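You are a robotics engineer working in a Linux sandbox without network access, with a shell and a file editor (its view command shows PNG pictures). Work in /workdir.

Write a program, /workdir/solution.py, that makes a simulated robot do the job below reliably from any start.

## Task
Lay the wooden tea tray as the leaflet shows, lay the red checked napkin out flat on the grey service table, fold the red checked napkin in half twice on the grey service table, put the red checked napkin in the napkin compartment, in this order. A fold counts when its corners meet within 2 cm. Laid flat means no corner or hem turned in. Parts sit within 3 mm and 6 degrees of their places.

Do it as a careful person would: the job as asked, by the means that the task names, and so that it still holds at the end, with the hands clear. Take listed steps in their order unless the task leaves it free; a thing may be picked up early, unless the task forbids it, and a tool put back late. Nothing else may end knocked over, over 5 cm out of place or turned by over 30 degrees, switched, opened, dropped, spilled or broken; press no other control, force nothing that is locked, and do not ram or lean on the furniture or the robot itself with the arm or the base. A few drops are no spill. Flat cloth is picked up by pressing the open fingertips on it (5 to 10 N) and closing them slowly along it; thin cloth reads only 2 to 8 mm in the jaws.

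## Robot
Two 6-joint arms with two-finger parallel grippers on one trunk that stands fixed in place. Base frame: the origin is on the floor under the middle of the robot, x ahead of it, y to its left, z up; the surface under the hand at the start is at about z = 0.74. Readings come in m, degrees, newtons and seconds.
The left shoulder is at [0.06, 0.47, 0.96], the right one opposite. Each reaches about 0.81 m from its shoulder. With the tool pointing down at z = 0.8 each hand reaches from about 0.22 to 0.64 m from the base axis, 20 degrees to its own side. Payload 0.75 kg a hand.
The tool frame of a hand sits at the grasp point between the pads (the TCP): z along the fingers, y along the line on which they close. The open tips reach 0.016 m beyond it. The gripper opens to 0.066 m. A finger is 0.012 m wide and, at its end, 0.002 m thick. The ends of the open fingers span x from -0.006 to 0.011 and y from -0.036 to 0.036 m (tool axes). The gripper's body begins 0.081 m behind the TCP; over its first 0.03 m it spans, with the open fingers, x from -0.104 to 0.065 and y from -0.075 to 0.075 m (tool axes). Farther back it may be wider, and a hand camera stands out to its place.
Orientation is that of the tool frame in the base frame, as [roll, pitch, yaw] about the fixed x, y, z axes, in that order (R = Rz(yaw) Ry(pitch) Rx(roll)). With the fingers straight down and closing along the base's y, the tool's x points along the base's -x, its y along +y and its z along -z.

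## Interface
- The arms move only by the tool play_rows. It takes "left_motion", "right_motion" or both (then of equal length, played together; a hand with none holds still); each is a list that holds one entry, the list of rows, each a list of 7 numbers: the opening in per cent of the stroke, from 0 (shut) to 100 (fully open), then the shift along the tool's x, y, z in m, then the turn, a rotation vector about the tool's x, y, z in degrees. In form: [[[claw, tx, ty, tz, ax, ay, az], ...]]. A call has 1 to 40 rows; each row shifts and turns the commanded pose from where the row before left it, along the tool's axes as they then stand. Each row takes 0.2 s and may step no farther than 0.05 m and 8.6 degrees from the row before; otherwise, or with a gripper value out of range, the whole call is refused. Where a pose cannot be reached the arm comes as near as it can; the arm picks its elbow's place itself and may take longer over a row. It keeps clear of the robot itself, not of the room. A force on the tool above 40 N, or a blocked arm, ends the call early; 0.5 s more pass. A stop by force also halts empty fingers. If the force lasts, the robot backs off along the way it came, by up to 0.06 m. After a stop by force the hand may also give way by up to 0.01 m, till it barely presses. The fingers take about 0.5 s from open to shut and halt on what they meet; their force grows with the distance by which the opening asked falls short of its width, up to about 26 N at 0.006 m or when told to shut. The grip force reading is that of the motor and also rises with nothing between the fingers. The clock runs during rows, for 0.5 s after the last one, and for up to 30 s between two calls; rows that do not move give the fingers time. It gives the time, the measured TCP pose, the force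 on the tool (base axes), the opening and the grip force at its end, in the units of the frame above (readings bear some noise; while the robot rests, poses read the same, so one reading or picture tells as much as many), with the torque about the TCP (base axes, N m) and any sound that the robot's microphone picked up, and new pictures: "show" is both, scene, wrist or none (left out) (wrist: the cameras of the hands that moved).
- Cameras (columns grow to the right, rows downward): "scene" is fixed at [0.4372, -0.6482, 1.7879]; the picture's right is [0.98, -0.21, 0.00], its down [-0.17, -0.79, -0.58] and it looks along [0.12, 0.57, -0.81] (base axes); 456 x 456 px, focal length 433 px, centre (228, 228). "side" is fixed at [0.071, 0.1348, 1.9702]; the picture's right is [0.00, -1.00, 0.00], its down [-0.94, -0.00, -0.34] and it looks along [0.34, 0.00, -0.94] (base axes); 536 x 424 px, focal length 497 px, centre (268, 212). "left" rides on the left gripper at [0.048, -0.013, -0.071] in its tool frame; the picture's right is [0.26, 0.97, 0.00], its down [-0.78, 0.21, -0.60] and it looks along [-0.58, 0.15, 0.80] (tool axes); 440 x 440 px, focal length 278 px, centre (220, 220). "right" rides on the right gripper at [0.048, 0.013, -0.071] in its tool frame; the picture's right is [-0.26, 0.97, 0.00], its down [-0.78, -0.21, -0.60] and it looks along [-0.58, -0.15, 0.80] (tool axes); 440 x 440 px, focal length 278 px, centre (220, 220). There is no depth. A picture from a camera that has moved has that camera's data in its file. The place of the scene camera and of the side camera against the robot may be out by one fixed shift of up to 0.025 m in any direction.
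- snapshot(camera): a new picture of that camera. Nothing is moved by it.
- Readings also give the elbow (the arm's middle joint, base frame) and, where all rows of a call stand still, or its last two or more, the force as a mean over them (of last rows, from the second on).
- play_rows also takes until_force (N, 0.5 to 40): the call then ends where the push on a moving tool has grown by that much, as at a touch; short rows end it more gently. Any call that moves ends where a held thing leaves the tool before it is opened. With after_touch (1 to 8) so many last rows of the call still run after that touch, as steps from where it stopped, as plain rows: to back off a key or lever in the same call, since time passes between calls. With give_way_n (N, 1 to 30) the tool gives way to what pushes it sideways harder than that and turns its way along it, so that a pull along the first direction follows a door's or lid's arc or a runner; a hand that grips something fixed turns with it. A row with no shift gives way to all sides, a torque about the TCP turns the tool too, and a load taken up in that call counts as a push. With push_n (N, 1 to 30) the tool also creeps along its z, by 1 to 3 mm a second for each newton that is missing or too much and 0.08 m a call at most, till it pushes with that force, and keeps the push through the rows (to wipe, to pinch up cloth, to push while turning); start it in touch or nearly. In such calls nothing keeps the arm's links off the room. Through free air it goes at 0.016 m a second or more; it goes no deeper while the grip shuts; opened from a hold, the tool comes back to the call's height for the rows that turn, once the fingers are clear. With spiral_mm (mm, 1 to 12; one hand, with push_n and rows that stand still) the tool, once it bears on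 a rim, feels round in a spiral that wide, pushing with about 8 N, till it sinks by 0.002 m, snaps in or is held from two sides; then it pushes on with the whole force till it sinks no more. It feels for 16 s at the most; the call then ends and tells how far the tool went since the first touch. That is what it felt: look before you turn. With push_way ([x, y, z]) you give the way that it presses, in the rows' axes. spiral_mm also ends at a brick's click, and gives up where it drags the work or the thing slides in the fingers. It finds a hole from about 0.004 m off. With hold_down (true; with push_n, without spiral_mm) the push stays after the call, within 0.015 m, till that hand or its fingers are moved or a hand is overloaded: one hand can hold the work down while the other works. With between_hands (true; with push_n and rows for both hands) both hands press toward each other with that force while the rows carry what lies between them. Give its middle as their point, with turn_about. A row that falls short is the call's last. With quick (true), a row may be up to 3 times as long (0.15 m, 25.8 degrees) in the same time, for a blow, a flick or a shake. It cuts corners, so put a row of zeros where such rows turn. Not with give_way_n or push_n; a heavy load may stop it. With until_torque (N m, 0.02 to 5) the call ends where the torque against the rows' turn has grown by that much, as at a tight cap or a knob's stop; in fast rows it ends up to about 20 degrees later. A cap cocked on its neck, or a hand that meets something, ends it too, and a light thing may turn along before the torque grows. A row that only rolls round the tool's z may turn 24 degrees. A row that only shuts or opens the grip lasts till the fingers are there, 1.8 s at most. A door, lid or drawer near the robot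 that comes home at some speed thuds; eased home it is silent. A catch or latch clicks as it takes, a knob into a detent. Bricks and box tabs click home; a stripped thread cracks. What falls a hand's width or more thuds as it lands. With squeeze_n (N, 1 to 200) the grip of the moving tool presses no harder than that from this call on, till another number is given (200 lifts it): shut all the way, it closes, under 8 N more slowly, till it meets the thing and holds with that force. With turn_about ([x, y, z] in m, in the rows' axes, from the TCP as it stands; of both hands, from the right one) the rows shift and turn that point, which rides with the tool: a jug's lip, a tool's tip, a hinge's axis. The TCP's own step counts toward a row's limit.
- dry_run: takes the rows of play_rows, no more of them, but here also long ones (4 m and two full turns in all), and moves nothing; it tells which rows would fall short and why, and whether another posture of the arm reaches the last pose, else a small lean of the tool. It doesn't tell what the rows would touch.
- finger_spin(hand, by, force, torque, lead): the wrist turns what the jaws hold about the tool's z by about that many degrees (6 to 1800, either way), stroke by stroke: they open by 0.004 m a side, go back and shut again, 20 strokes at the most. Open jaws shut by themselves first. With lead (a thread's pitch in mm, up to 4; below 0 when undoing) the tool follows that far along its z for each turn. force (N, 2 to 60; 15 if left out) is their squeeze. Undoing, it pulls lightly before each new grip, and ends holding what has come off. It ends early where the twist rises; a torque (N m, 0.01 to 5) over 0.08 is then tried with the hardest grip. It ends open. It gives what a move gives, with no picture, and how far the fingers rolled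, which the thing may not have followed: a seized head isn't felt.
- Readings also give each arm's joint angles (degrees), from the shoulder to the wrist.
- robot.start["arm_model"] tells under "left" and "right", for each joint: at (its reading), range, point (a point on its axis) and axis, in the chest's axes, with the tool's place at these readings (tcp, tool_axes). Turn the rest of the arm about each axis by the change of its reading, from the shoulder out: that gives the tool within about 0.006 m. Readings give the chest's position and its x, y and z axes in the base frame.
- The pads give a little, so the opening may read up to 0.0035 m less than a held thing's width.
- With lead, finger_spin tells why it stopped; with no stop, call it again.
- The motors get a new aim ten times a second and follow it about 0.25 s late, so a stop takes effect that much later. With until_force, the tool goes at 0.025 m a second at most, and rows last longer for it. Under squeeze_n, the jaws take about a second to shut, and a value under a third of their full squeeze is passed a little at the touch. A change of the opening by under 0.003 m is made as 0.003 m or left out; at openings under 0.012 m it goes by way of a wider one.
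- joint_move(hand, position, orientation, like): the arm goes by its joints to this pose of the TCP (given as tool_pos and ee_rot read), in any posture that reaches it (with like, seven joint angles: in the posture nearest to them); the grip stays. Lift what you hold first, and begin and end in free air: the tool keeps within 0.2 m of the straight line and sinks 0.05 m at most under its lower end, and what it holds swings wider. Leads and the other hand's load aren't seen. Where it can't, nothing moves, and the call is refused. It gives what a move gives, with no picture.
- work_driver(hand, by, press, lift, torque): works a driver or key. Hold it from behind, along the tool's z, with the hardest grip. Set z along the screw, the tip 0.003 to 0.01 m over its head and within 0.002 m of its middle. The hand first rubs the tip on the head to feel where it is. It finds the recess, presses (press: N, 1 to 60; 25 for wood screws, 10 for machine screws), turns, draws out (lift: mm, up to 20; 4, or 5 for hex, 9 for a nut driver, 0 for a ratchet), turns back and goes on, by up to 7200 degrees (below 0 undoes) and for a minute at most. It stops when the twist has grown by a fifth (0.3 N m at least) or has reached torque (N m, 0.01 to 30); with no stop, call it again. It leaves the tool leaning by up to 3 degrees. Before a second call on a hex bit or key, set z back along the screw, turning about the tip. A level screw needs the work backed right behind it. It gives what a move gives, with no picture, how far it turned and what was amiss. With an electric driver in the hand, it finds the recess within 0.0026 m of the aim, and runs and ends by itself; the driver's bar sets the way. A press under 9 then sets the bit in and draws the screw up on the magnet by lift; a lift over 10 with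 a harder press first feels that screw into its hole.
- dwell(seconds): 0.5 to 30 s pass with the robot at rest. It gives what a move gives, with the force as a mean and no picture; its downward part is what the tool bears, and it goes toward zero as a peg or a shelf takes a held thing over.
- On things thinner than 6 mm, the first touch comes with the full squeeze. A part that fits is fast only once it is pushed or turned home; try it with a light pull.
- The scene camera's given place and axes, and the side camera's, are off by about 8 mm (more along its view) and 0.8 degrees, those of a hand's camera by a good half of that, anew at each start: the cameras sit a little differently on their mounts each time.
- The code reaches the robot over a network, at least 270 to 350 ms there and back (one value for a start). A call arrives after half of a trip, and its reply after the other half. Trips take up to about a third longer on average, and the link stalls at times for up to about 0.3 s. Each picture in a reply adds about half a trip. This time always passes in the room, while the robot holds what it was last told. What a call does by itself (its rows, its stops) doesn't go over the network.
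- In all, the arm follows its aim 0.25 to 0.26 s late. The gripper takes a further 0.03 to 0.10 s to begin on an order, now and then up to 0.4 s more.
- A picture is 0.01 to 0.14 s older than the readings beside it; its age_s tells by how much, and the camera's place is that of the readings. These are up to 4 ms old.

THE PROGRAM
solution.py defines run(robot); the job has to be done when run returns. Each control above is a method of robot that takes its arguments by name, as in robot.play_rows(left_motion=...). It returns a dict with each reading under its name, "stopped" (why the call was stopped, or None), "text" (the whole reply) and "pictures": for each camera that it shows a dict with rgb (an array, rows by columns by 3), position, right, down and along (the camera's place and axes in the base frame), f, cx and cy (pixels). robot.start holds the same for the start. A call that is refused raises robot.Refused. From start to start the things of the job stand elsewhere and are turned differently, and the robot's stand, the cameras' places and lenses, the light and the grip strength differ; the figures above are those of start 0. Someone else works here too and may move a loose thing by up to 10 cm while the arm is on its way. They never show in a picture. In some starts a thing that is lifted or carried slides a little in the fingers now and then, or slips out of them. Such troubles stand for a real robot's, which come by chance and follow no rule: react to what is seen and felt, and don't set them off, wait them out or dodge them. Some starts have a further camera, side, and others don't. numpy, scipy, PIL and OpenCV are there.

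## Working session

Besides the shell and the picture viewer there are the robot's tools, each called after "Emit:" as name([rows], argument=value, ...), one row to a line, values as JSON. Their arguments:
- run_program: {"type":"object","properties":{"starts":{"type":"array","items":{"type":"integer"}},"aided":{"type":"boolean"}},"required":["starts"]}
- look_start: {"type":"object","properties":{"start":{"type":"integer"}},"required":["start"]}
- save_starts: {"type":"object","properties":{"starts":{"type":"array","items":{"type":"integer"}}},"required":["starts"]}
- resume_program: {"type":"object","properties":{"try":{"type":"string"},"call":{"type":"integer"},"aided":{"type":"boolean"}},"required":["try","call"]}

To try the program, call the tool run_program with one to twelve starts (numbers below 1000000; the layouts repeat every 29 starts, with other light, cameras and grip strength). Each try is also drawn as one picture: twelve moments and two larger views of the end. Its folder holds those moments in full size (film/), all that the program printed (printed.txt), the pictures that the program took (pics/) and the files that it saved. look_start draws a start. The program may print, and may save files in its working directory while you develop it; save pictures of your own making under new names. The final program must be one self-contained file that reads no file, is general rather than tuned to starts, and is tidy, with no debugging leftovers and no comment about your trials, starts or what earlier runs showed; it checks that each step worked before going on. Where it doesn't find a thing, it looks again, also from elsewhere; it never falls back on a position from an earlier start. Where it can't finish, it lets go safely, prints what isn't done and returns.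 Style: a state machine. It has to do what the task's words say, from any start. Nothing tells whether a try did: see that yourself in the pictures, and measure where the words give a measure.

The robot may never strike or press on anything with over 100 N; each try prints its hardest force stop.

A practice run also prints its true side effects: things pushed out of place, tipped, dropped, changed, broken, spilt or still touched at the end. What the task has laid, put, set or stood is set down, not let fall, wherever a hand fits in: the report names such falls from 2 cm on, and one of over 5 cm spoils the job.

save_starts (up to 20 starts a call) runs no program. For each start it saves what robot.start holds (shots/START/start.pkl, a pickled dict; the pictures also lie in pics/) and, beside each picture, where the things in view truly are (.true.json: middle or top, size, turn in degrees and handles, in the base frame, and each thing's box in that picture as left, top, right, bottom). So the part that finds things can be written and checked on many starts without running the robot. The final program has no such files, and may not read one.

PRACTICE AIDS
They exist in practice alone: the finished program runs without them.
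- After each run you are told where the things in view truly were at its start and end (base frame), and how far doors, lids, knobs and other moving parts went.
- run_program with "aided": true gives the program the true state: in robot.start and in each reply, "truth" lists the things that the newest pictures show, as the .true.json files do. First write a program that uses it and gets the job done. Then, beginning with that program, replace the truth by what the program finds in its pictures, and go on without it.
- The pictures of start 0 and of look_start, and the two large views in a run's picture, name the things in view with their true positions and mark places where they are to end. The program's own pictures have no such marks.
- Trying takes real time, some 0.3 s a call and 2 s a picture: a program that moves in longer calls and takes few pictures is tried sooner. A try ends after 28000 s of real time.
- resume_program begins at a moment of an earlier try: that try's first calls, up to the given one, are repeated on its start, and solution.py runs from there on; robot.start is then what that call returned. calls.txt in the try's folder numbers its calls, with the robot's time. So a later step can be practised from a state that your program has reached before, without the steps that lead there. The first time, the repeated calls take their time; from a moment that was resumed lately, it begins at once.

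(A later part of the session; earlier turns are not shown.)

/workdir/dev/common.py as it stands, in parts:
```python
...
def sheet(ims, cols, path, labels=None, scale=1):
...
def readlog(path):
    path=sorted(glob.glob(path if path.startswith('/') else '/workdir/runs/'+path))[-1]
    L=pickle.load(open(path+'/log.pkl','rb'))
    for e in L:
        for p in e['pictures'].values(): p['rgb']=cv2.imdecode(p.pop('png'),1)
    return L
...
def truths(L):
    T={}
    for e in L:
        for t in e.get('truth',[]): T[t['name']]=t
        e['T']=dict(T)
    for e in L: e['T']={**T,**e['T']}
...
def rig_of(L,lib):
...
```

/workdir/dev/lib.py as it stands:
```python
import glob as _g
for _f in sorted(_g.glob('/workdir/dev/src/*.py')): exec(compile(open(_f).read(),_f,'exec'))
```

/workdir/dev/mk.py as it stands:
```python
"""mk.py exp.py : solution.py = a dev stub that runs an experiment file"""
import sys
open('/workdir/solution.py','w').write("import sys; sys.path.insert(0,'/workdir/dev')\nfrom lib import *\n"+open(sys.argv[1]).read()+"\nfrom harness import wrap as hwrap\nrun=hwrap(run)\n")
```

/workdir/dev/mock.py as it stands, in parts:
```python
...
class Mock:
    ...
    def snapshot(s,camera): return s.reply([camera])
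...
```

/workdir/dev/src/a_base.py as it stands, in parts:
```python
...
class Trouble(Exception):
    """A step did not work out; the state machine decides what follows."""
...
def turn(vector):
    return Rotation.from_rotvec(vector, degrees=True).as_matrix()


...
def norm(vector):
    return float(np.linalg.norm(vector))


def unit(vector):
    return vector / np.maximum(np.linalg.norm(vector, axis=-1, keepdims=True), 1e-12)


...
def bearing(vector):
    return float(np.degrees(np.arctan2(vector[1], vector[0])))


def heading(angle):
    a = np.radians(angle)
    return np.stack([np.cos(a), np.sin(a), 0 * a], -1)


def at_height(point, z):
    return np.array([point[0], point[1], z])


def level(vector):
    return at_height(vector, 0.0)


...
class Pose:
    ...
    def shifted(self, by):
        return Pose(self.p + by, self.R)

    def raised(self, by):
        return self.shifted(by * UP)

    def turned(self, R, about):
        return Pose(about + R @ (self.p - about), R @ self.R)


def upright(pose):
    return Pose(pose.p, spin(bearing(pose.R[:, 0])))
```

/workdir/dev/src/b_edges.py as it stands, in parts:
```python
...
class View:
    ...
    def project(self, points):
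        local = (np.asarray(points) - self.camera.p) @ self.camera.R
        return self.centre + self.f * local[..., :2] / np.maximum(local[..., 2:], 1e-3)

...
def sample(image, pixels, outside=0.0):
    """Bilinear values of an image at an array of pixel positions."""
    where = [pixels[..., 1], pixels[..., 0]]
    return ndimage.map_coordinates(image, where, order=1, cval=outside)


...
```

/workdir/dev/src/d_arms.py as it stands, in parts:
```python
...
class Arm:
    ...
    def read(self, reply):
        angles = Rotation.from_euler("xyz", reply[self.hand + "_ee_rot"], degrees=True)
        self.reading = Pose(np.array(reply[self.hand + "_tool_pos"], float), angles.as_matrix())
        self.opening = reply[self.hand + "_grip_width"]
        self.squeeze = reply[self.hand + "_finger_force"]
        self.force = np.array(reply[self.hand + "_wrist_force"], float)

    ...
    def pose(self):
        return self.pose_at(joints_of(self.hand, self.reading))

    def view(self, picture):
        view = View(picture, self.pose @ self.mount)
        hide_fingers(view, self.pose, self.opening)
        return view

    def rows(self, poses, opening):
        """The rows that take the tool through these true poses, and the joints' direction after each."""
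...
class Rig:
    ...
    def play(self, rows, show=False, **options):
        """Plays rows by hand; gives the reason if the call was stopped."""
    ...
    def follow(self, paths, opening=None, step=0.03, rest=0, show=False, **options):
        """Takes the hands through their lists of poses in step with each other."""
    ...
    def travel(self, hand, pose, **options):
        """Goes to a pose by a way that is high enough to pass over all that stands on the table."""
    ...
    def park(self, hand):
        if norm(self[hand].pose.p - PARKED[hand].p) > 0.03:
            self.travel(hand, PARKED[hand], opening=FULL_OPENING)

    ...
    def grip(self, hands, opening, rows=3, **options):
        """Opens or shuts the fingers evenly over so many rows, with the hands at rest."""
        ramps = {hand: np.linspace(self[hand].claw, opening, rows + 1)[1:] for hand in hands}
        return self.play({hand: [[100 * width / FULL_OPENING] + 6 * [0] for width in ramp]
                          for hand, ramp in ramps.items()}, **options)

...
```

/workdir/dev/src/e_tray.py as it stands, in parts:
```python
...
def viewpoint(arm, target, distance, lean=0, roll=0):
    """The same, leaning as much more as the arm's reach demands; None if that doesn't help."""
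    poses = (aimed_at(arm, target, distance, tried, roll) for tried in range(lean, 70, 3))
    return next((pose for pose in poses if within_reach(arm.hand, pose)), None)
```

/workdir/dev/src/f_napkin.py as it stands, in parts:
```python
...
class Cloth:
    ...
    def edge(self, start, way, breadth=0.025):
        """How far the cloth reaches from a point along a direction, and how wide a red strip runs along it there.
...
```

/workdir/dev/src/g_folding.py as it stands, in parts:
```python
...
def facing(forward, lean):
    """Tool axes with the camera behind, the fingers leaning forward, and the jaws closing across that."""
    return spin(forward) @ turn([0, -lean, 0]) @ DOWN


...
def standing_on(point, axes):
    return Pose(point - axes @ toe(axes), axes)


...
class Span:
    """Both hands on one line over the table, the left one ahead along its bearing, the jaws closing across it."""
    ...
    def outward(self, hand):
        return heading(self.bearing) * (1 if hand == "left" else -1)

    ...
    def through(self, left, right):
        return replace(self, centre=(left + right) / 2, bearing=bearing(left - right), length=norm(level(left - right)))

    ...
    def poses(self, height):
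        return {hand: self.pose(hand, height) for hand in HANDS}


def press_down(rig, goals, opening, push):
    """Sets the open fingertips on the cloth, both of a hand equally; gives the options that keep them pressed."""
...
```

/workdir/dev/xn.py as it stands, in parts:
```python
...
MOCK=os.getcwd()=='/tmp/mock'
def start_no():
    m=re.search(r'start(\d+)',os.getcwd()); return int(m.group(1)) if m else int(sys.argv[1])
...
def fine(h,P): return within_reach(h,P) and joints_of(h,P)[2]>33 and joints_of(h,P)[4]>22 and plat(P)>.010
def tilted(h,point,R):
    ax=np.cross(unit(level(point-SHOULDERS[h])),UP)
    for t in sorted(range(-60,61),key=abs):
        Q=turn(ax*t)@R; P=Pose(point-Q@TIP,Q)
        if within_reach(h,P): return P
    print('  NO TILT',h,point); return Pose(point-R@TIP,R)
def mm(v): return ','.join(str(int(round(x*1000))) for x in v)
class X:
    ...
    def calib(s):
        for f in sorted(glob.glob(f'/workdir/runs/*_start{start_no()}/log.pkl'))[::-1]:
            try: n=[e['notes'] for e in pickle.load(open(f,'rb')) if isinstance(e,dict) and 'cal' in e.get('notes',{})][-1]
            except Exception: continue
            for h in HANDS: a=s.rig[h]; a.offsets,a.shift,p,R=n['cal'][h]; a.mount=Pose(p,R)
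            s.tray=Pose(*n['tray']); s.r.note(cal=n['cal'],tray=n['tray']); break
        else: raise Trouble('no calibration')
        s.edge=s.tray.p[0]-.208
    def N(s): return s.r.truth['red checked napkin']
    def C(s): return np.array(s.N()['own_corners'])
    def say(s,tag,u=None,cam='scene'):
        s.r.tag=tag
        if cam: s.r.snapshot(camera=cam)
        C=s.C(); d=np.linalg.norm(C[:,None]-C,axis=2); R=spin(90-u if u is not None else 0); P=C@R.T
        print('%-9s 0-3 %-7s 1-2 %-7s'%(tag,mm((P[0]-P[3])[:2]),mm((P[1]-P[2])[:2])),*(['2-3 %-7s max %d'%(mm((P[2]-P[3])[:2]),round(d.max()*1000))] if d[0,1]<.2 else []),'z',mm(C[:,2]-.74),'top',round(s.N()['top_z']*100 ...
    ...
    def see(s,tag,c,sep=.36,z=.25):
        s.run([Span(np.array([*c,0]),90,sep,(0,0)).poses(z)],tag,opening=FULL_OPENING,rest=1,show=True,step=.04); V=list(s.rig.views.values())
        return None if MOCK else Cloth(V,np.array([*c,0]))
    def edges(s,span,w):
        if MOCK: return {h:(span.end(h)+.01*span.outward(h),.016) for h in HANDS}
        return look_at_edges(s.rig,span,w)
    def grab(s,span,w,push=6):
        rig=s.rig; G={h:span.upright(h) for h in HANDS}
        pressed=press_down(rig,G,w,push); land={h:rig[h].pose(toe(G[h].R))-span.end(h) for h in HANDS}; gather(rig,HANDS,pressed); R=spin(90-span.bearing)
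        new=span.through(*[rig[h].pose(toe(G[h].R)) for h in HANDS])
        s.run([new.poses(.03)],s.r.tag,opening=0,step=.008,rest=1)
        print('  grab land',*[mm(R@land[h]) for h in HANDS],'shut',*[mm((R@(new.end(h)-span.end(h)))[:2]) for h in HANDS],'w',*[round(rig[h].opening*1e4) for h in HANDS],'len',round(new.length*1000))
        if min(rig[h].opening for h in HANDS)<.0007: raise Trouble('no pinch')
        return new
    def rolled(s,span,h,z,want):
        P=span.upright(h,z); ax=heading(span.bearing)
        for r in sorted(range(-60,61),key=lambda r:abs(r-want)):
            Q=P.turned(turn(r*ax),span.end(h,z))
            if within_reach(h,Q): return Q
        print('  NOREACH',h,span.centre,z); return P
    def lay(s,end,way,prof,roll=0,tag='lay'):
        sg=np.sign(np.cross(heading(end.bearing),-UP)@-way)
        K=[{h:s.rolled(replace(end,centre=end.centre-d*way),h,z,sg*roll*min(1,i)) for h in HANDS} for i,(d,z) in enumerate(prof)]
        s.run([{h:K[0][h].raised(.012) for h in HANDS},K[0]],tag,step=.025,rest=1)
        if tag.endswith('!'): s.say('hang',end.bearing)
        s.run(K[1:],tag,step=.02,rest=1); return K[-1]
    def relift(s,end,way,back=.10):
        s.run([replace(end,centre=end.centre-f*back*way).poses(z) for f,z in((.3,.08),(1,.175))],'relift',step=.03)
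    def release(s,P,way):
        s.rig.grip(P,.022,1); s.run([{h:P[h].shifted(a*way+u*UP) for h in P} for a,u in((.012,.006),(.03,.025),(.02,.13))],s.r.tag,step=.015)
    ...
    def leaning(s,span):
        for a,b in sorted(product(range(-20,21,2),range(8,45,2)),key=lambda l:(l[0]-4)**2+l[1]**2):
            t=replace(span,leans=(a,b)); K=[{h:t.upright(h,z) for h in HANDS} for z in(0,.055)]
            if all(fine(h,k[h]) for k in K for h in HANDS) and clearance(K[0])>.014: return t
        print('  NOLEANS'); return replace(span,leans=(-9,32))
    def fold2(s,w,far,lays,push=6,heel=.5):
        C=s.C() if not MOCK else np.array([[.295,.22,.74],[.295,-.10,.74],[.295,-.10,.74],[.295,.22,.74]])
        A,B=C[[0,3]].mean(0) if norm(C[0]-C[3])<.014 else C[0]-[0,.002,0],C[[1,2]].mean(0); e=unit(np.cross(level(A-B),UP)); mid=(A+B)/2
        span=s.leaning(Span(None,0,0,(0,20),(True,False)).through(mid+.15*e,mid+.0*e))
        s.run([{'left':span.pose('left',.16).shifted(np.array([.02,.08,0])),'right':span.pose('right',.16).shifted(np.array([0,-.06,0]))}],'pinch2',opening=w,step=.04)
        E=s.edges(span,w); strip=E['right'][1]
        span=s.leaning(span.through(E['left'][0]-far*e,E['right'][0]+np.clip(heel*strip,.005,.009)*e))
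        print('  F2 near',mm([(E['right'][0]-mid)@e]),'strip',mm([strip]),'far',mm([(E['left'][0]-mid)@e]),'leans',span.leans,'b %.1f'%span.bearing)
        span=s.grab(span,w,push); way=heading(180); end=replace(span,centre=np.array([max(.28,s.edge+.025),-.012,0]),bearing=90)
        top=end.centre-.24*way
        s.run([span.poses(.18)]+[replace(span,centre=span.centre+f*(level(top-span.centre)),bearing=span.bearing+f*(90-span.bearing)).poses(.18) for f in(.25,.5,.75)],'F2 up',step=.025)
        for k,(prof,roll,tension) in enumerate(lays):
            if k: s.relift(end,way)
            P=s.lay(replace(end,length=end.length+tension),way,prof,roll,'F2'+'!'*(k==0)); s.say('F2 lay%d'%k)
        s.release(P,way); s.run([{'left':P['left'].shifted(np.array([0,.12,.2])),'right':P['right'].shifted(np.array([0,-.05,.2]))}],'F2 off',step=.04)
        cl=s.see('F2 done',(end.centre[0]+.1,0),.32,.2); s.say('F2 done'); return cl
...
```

View /workdir/view/a.png

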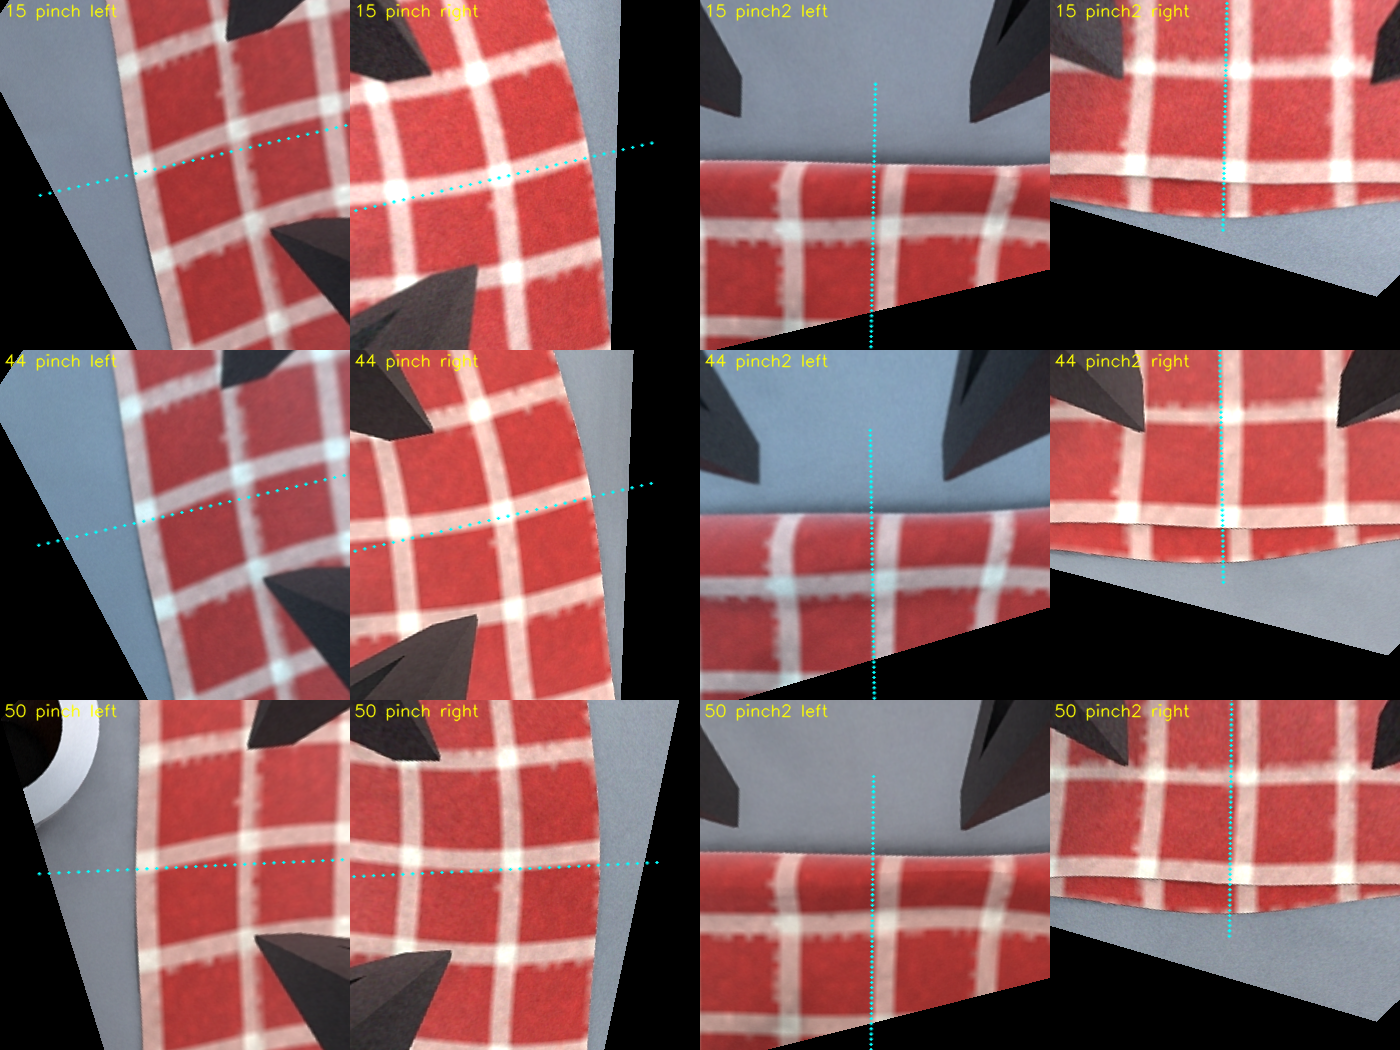

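```bash
cd /workdir/dev; cat > t_mesh.py <<'E'
from common import *
import lib as B
ims=[];lab=[]
for s,tag,h in ((50,'take','right'),(44,'F2 done','left'),(38,'F1 done','right'),(9,'F1 done','left'),(46,'U','right'),(37,'take','right')):
    L=readlog(f'023_start{s}'); es=[e for e in L if e['tag']==tag and h in e['pictures']]
    if not es: continue
    im=es[0]['pictures'][h]['rgb']; ims.append(np.clip(im*(110/im.mean())**.7,0,255).astype(np.uint8)); lab.append(f'{s} {tag}')
sheet(ims,3,'/workdir/view/a.png',lab,1.15)
for s in (15,44,50,37):
    L=readlog(f'023_start{s}'); truths(L); rig=rig_of(L,vars(B)); e=[e for e in L if e['tag']=='pinch' and 'left' in e['pictures']][0]; C=np.array(e['T']['red checked napkin']['own_corners'])
    a=rig['right']; a.read(e); v=a.view(e['pictures']['right']); u=B.unit(C[2]-C[1]); n=np.cross(u,B.UP); m=(C[1]+C[2])/2
    S=np.arange(-.07,.07,.001); T=np.arange(-.005,.02,.0001); P=m+S[:,None,None]*u+T[:,None]*n; px=v.project(P); red=B.sample(v.rgb[...,0].astype(np.float32),px)-B.sample(v.rgb[...,2].astype(np.float32),px)
    g=-np.gradient(B.ndimage.gaussian_filter1d(red,3,1),axis=1); g=np.maximum(g-.3*g.max(1,keepdims=True),0); E=(g*T).sum(1)/g.sum(1)
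    print(s,np.round(np.diff(B.ndimage.gaussian_filter1d(E,1.2)[::3])/.003*100).astype(int))
E
python3 t_mesh.py
```

```text
15 [  8  10  10  11  11   9   9  11  15  15  12  11   6  11  11   9  10   8   7   6   5   3   9   5   2  -3  -2  -1   0  -4  -6  -5  -4  -7  -8  -4  -7 -10 -15 -10  -9 -10  -8  -9  -8  -8]
44 [  8   8  10  11  11  12  11   9  15  13  12  12  10  10  11  10  10   8   7   8   6   6   5   6   3   0  -1  -1  -1  -3  -4  -4  -5  -7  -9  -5  -6  -9  -9 -11 -10  -9 -10  -9  -9  -8]
50 [  7  10   9   9  10  11  11  12   7  15  13  13  10  10  10  10  10  10   7   8   7   7   5   4   6   2  -2  -1  -1  -1  -2  -4  -5  -6  -7  -9  -5  -6  -9 -11 -11 -10  -9  -9 -10  -8]
37 [ 11  11   9  11  10  12  10   9  14  15  15  11  10   9  10  11  11  10   8   7   8   6   5   8   6   1  -1  -2  -1   0  -4  -5  -3  -5  -6 -10  -3  -5  -7 -11 -12 -10  -8  -8 -10  -8]
```

View /workdir/view/a.png

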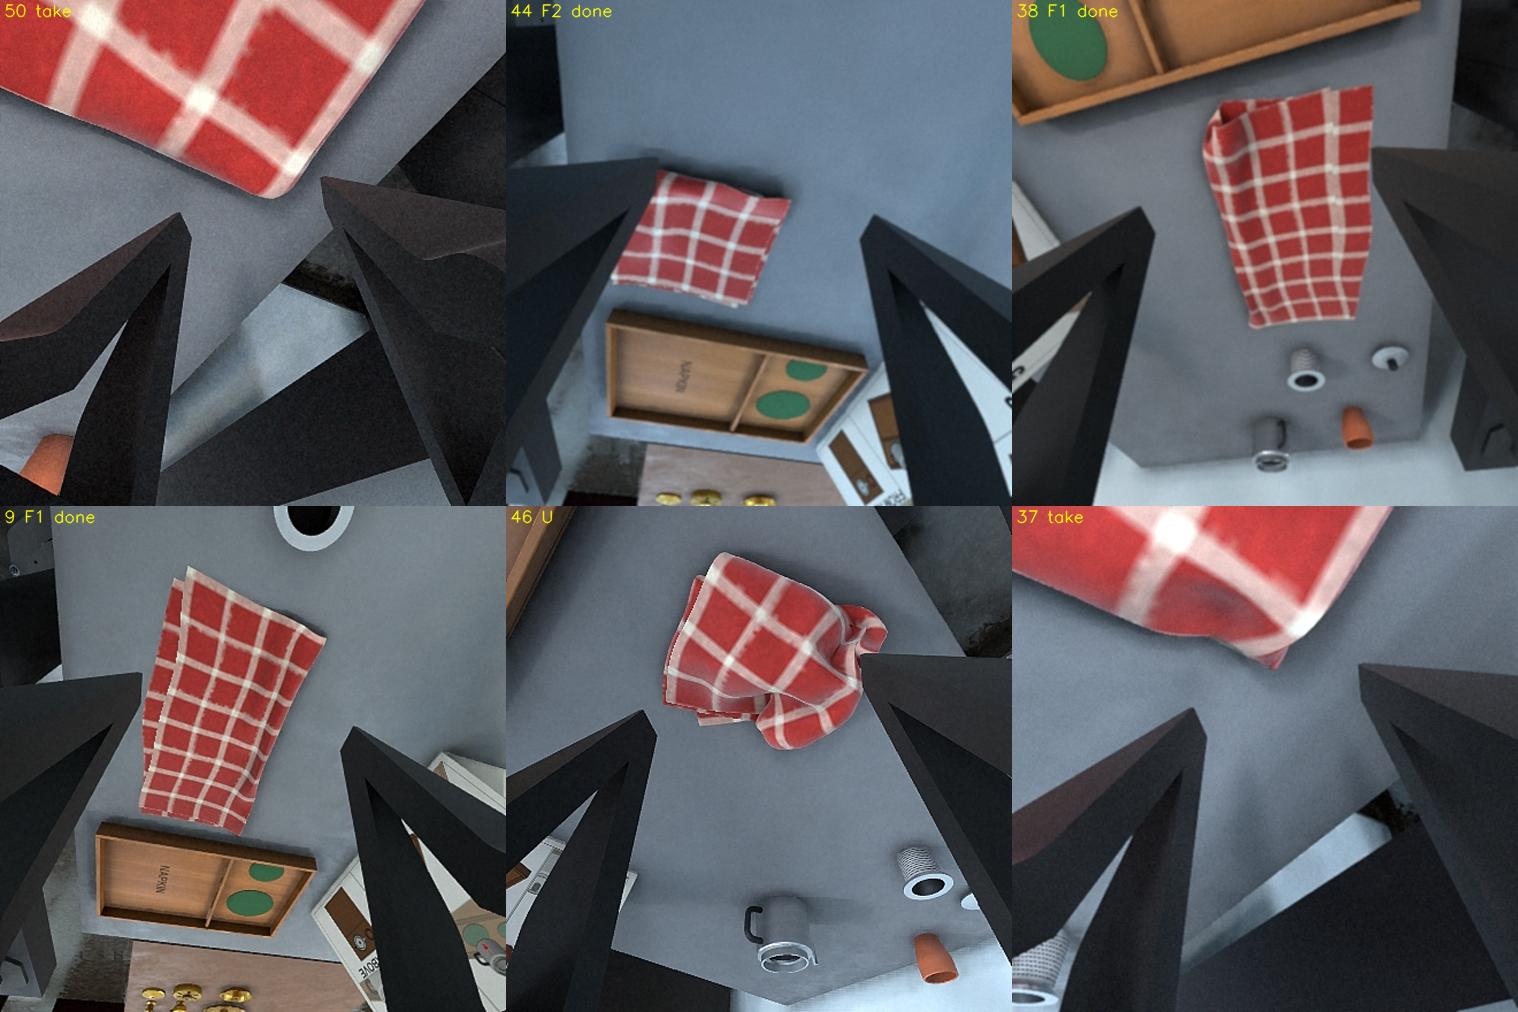

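```bash
cd /workdir/dev; cat > xo.py <<'E'
"""napkin experiments: second fold laid toward the tray, carried by the spine"""
from xn import *
Y=np.array([0,1.,0]); EX=np.array([1.,0,0])
class X2(X):
    def close(s,G,pressed,to,shift={}):
        rig=s.rig; rows={}
        for h in G:
            widths=np.r_[np.linspace(rig[h].claw,max(to[h],.0125),8 if rig[h].claw>.03 else 3),2*[max(to[h],.004)]]; d=rig[h].pose.R.T@shift.get(h,0*UP)
            rows[h]=[[100*b/FULL_OPENING*(b>.01),*d*(a-b)/2,0,0,0] for a,b in zip(widths,widths[1:])]; rig[h].direction[1]=-1
        return rig.play(rows,**pressed)
    def land(s,G,w,push,across,tol=.0025):
        rig=s.rig; A=dict(G); log=[]
        for k in range(2):
            pressed=press_down(rig,A,w,push); err={h:(rig[h].pose(toe(G[h].R))-G[h](toe(G[h].R)))@across for h in G}; log.append(mm(err.values()))
            if max(map(abs,err.values()))<tol or k: break
            A={h:A[h].shifted(-.7*err[h]*across) for h in G}; rig.follow({h:[rig[h].pose.raised(.014)] for h in G},step=.01)
        return pressed,log
    def fold1(s,left,comb,x,y):
        rig=s.rig; s.see('start',(.42,.05)); C=s.C()[[1,2,0,3]]; w=.045
        span=Span(None,0,0,(left[1],8)).through(C[2:].mean(0),C[:2].mean(0)); span.length-=.03
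        s.r.tag='pinch'; E=s.edges(span,w); span=span.through(E['left'][0]-left[0]*span.outward('left'),E['right'][0]-.012*span.outward('right'))
        G={h:span.upright(h) for h in HANDS}; pressed,log=s.land(G,w,6,heading(span.bearing-90)); s.close(G,pressed,dict(left=0,right=0))
        span=span.through(*[rig[h].pose(toe(G[h].R)) for h in HANDS]); s.run([span.poses(.03)],'pinch',opening=0,step=.008,rest=1)
        print('  F1 land',*log,'w',*[round(rig[h].opening*1e4) for h in HANDS])
        if min(rig[h].opening for h in HANDS)<.0007: raise Trouble('no pinch')
        end=replace(span,centre=np.array([x,y,0]),bearing=90,leans=(left[1]+2,20)); way=EX
        s.run([replace(span,leans=(left[1]+4,18)).poses(.17)],'F1 up',step=.025)
        P=s.lay(end,way,((.26,.165),(.21,.145),(.16,.128),(.10,.09),(.04,.037),(0,.012)),tag='F1'); s.say('F1 low')
        if comb: rig.grip(P,.022,1); s.run([{h:P[h].shifted(a*way+u*UP) for h in P} for a,u in((.004,-.004),(comb,-.004),(comb+.006,.02),(.02,.13))],'F1',step=.008)
        else: s.release(P,way)
        cl=s.see('F1 done',(x-.06,y)); s.say('F1 done'); return cl
    def fold2(s,w,far,deeper,lays,aim=-.001,push=6):
        rig=s.rig; C=s.C() if not MOCK else np.array([[.295,.22,.74],[.295,-.10,.74],[.295,-.10,.74],[.295,.22,.74]])
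        A,B=C[[0,3]].mean(0) if norm(C[0]-C[3])<.014 else C[0]-[0,.002,0],C[[1,2]].mean(0); n=unit(level(A-B)); e=np.cross(n,UP); mid=(A+B)/2+aim*n
        span=s.leaning(Span(None,0,0,(0,20),(True,False)).through(mid+.15*e-.001*n,mid+.0*e))
        s.run([{'left':span.pose('left',.16).shifted(np.array([.02,.08,0])),'right':span.pose('right',.16).shifted(np.array([0,-.06,0]))}],'pinch2',opening=w,step=.04)
        E=s.edges(span,w); strip=E['right'][1]; heel=E['right'][0]+np.clip(.45*strip,.005,.009)*e; deeper=deeper and deeper+strip-(heel-E['right'][0])@e
        span=s.leaning(span.through(E['left'][0]-far*e,heel+deeper*e)); first=span.through(span.end('left'),heel)
        G={h:first.upright(h) for h in HANDS}; pressed,log=s.land(G,w,push,n); s.r.snapshot(camera='right'); s.r.snapshot(camera='left')
        s.close(G,pressed,dict(left=0,right=.014 if deeper else 0))
        if deeper:
            h='right'; s.r.snapshot(camera=h); P=rig[h].pose; T=Pose(at_height(P.p+deeper*e,G[h].p[2]),G[h].R)
            rig.go(h,Pose(at_height(P.p,G[h].p[2]+.006),G[h].R),T.raised(.006),T.raised(-.003),opening=.019,step=.006,rest=1); rig.grip([h],.019,2,**pressed); s.r.snapshot(camera=h); s.close([h],pressed,{h:0})
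        new=span.through(*[rig[h].pose(toe(G[h].R)) for h in HANDS]); off=[mm([(new.end(h)-span.end(h))@n,(new.end(h)-span.end(h))@e]) for h in HANDS]; span=new
        s.run([span.poses(.03)],'pinch2',opening=0,step=.008,rest=1)
        print('  F2 strip',mm([strip]),'leans',span.leans,'land',*log,'shut',*off,'w',*[round(rig[h].opening*1e4) for h in HANDS],'len',mm([span.length]))
        if min(rig[h].opening for h in HANDS)<.0007: raise Trouble('no pinch')
        way=-Y; end=replace(span,centre=np.array([span.centre[0],-.015,0]),bearing=0)
        s.run([span.poses(.18)],'F2 up',step=.025); prof=((.215,.158),(.17,.138),(.13,.118),(.085,.08),(.035,.035),(0,.012))
        for k,(roll,drift) in enumerate(lays):
            if k: s.relift(end,way)
            K=[{h:s.rolled(replace(end,centre=end.centre-d*(way+drift*EX)),h,z,roll*(h=='right')) for h in HANDS} for d,z in prof]
            s.run([{h:K[0][h].raised(.012) for h in HANDS},K[0]],'F2',step=.025,rest=1)
            if k==0: s.say('hang',180)
            s.run(K[1:],'F2',step=.02,rest=1); s.say('F2 lay%d'%k,180)
        P=K[-1]; s.release(P,way); s.run([{'left':P['left'].shifted(np.array([0,.2,.2])),'right':P['right'].shifted(np.array([0,-.1,.2]))}],'F2 off',step=.04)
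        cl=s.see('F2 done',(end.centre[0],.06),.32,.2); s.say('F2 done',180); return cl
    def carry(s,cl,pin,drop=.002,push=7,z=.045,out=.009):
        rig=s.rig; h='right'; s.r.tag='take'; box=s.tray(COMPARTMENT)
        n=heading(cl.yaw+90) if not MOCK else Y; c=cl.centre if not MOCK else np.array([.37,.06,.74]); edge=c-n*(cl.edge(c,-n,.015)[0] if not MOCK else .08); f=bearing(n)-90
        w=pin+out; inner=at_height(edge+pin*n,TABLE_Z+.003); make=lambda l:standing_on(inner-w/2*n,facing(f,l)).turned(turn(-np.degrees(drop/w)*np.cross(UP,n)),inner)
        l=next((l for l in range(0,45,2) if all(fine(h,P) for P in(make(l),make(l).raised(.04),make(l).shifted(.02*n)))),30); G=make(l)
        rig.travel(h,G.raised(.05),opening=w,rest=1,show=True); pressed,log=s.land({h:G},w,push,n,1); s.r.snapshot(camera=h); s.close([h],pressed,{h:0},{h:n}); w0=rig[h].opening; s.say('C shut',180)
        p=at_height(rig[h].pose(TIP),TABLE_Z); R=facing(f,l); R0=facing(0,l); one=lambda q,z,R=R0:{h:tilted(h,at_height(q,TABLE_Z+z),R)}
        s.run([one(p-.008*n,.03,R)],'take',opening=0,step=.008,rest=1,show=True); print('  take lean',l,log,'w',round(w0*1e4),round(rig[h].opening*1e4)); s.say('C lift',180)
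        if rig[h].opening<.0007: raise Trouble('no hold')
        E=box-(.088-pin)*Y; s.run([one(box+.17*Y,z),one(box+.07*Y,z),one(box-.02*Y,z-.005),one(E,.018)],'carry',step=.02,rest=1); s.say('C low',180)
        P=one(E,.018)[h]; rig.grip([h],.022,2); s.run([{h:P.shifted(-pin*.7*Y).raised(u)} for u in(.022,.12)],'carry',step=.012)
        s.r.tag='C done'; rig.travel(h,viewpoint(rig[h],box,.28,0,0),opening=FULL_OPENING,rest=1,show=True); rig.park(h); s.say('C done',180); print('  in box',mm((s.N()['centre']-box)[:2]))
E
cat > e2.py <<'E'
from xo import X2,start_no,MOCK
STARTS=[8,9,15,17,21,25,37,38,44,46,50,54]
def run(robot):
    s=X2(robot); s.calib(); k=STARTS.index(start_no())
    left=((.012,8),(.006,0))[k%2]; comb=(0,.022)[k//2%2]; w=(.046,.056)[k//6]; deeper=(0,.003,.003)[k%3]; pin=(.02,.026,.032)[k//4]
    print('left',left,'comb',comb,'w',w,'deeper',deeper,'pin',pin,'tray',s.tray.p)
    s.fold1(left,comb,max(.44,s.edge+.18),.06)
    cl=s.fold2(w,.011,deeper,[(0,0),(30,0)] if k%4<2 else [(30,0),(30,-.15)])
    s.rig.park('left'); s.carry(cl,pin)
E
python3 mk.py e2.py; for k in 8 15 46; do python3 mock.py $k; grep -v "0-3" /tmp/mock/out.txt; done; python3 - <<'E'
from xo import *
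s=X2.__new__(X2); sp=Span(np.array([.37,.0,0]),0,.14,(2,18),(True,False))
print(s.rolled(sp,'right',.012,30).R[:,2])
E
```

```text
  in box 115,386 | real 1
calls 56 time 107.60000000000001
left (0.012, 8) comb 0 w 0.046 deeper 0 pin 0.02 tray [ 0.387 -0.305  0.74 ]
  F1 land -2,-1 w 20 20
  F2 strip 16 leans (6, 14) land 1,-2 shut 1,-2 -2,-2 w 20 20 len 151
  take lean 0 ['-3'] w 20 20
  in box 115,386
  in box 99,326 | real 1
calls 68 time 126.00000000000003
left (0.012, 8) comb 0.022 w 0.046 deeper 0.003 pin 0.02 tray [ 0.437 -0.256  0.74 ]
  F1 land -2,-2 w 20 20
  F2 strip 16 leans (4, 20) land 3,-1 1,-1 shut 1,-5 -2,-1 w 20 20 len 136
  take lean 0 ['-2'] w 20 20
  in box 99,326
  in box 41,356 | real 1
calls 62 time 116.80000000000003
left (0.006, 0) comb 0 w 0.056 deeper 0 pin 0.032 tray [ 0.44  -0.254  0.74 ]
  F1 land -2,-5 2,3 w 20 20
  F2 strip 16 leans (6, 14) land 1,-1 shut 1,-2 -1,-2 w 20 20 len 151
  take lean 0 ['-3'] w 20 20
  in box 41,356
[ 0.309  0.341 -0.888]
```

```bash
cd /workdir; ls; ls dev dev/src; wc -l dev/src/*.py dev/xn.py dev/xo.py dev/e2.py; ls runs | tail -5
```

```text
dev
pics
runs
shots
solution.py
start0
view
dev:
__pycache__
ba.pkl
ba2.py
ba_data.py
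build.py
calls.py
common.py
e1.py
e2.py
ed.py
err2.py
err_model.py
f2search.py
fingers_ba.py
fric.py
g.npy
harness.py
hover.py
jit.pkl
jit.py
kin0.py
lib.py
mk.py
mock.py
mock2.py
old
partdata.py
phases.py
probe_base.py
resid.py
show.py
shw.py
slack.py
slides.py
src
t_bias.py
t_cloth.py
t_held.py
t_heldpot.py
t_mesh.py
t_near.py
t_part2.py
t_spot.py
t_stripe.py
t_yaw.py
trace.py
tray_ba.py
xf.py
xg.py
xn.py
xo.py
xp.py
xq.py
xt.py
zoom.py

dev/src:
a_base.py
b_edges.py
c_fingers.py
d_arms.py
e_tray.py
f_napkin.py
g_folding.py
h_parts.py
i_handling.py
j_tea.py
y_job.py
   99 dev/src/a_base.py
  145 dev/src/b_edges.py
   46 dev/src/c_fingers.py
  197 dev/src/d_arms.py
  113 dev/src/e_tray.py
   92 dev/src/f_napkin.py
  126 dev/src/g_folding.py
  137 dev/src/h_parts.py
  134 dev/src/i_handling.py
  254 dev/src/j_tea.py
  140 dev/src/y_job.py
  123 dev/xn.py
   69 dev/xo.py
    9 dev/e2.py
 1684 total
023_start46
023_start50
023_start54
023_start8
023_start9
```

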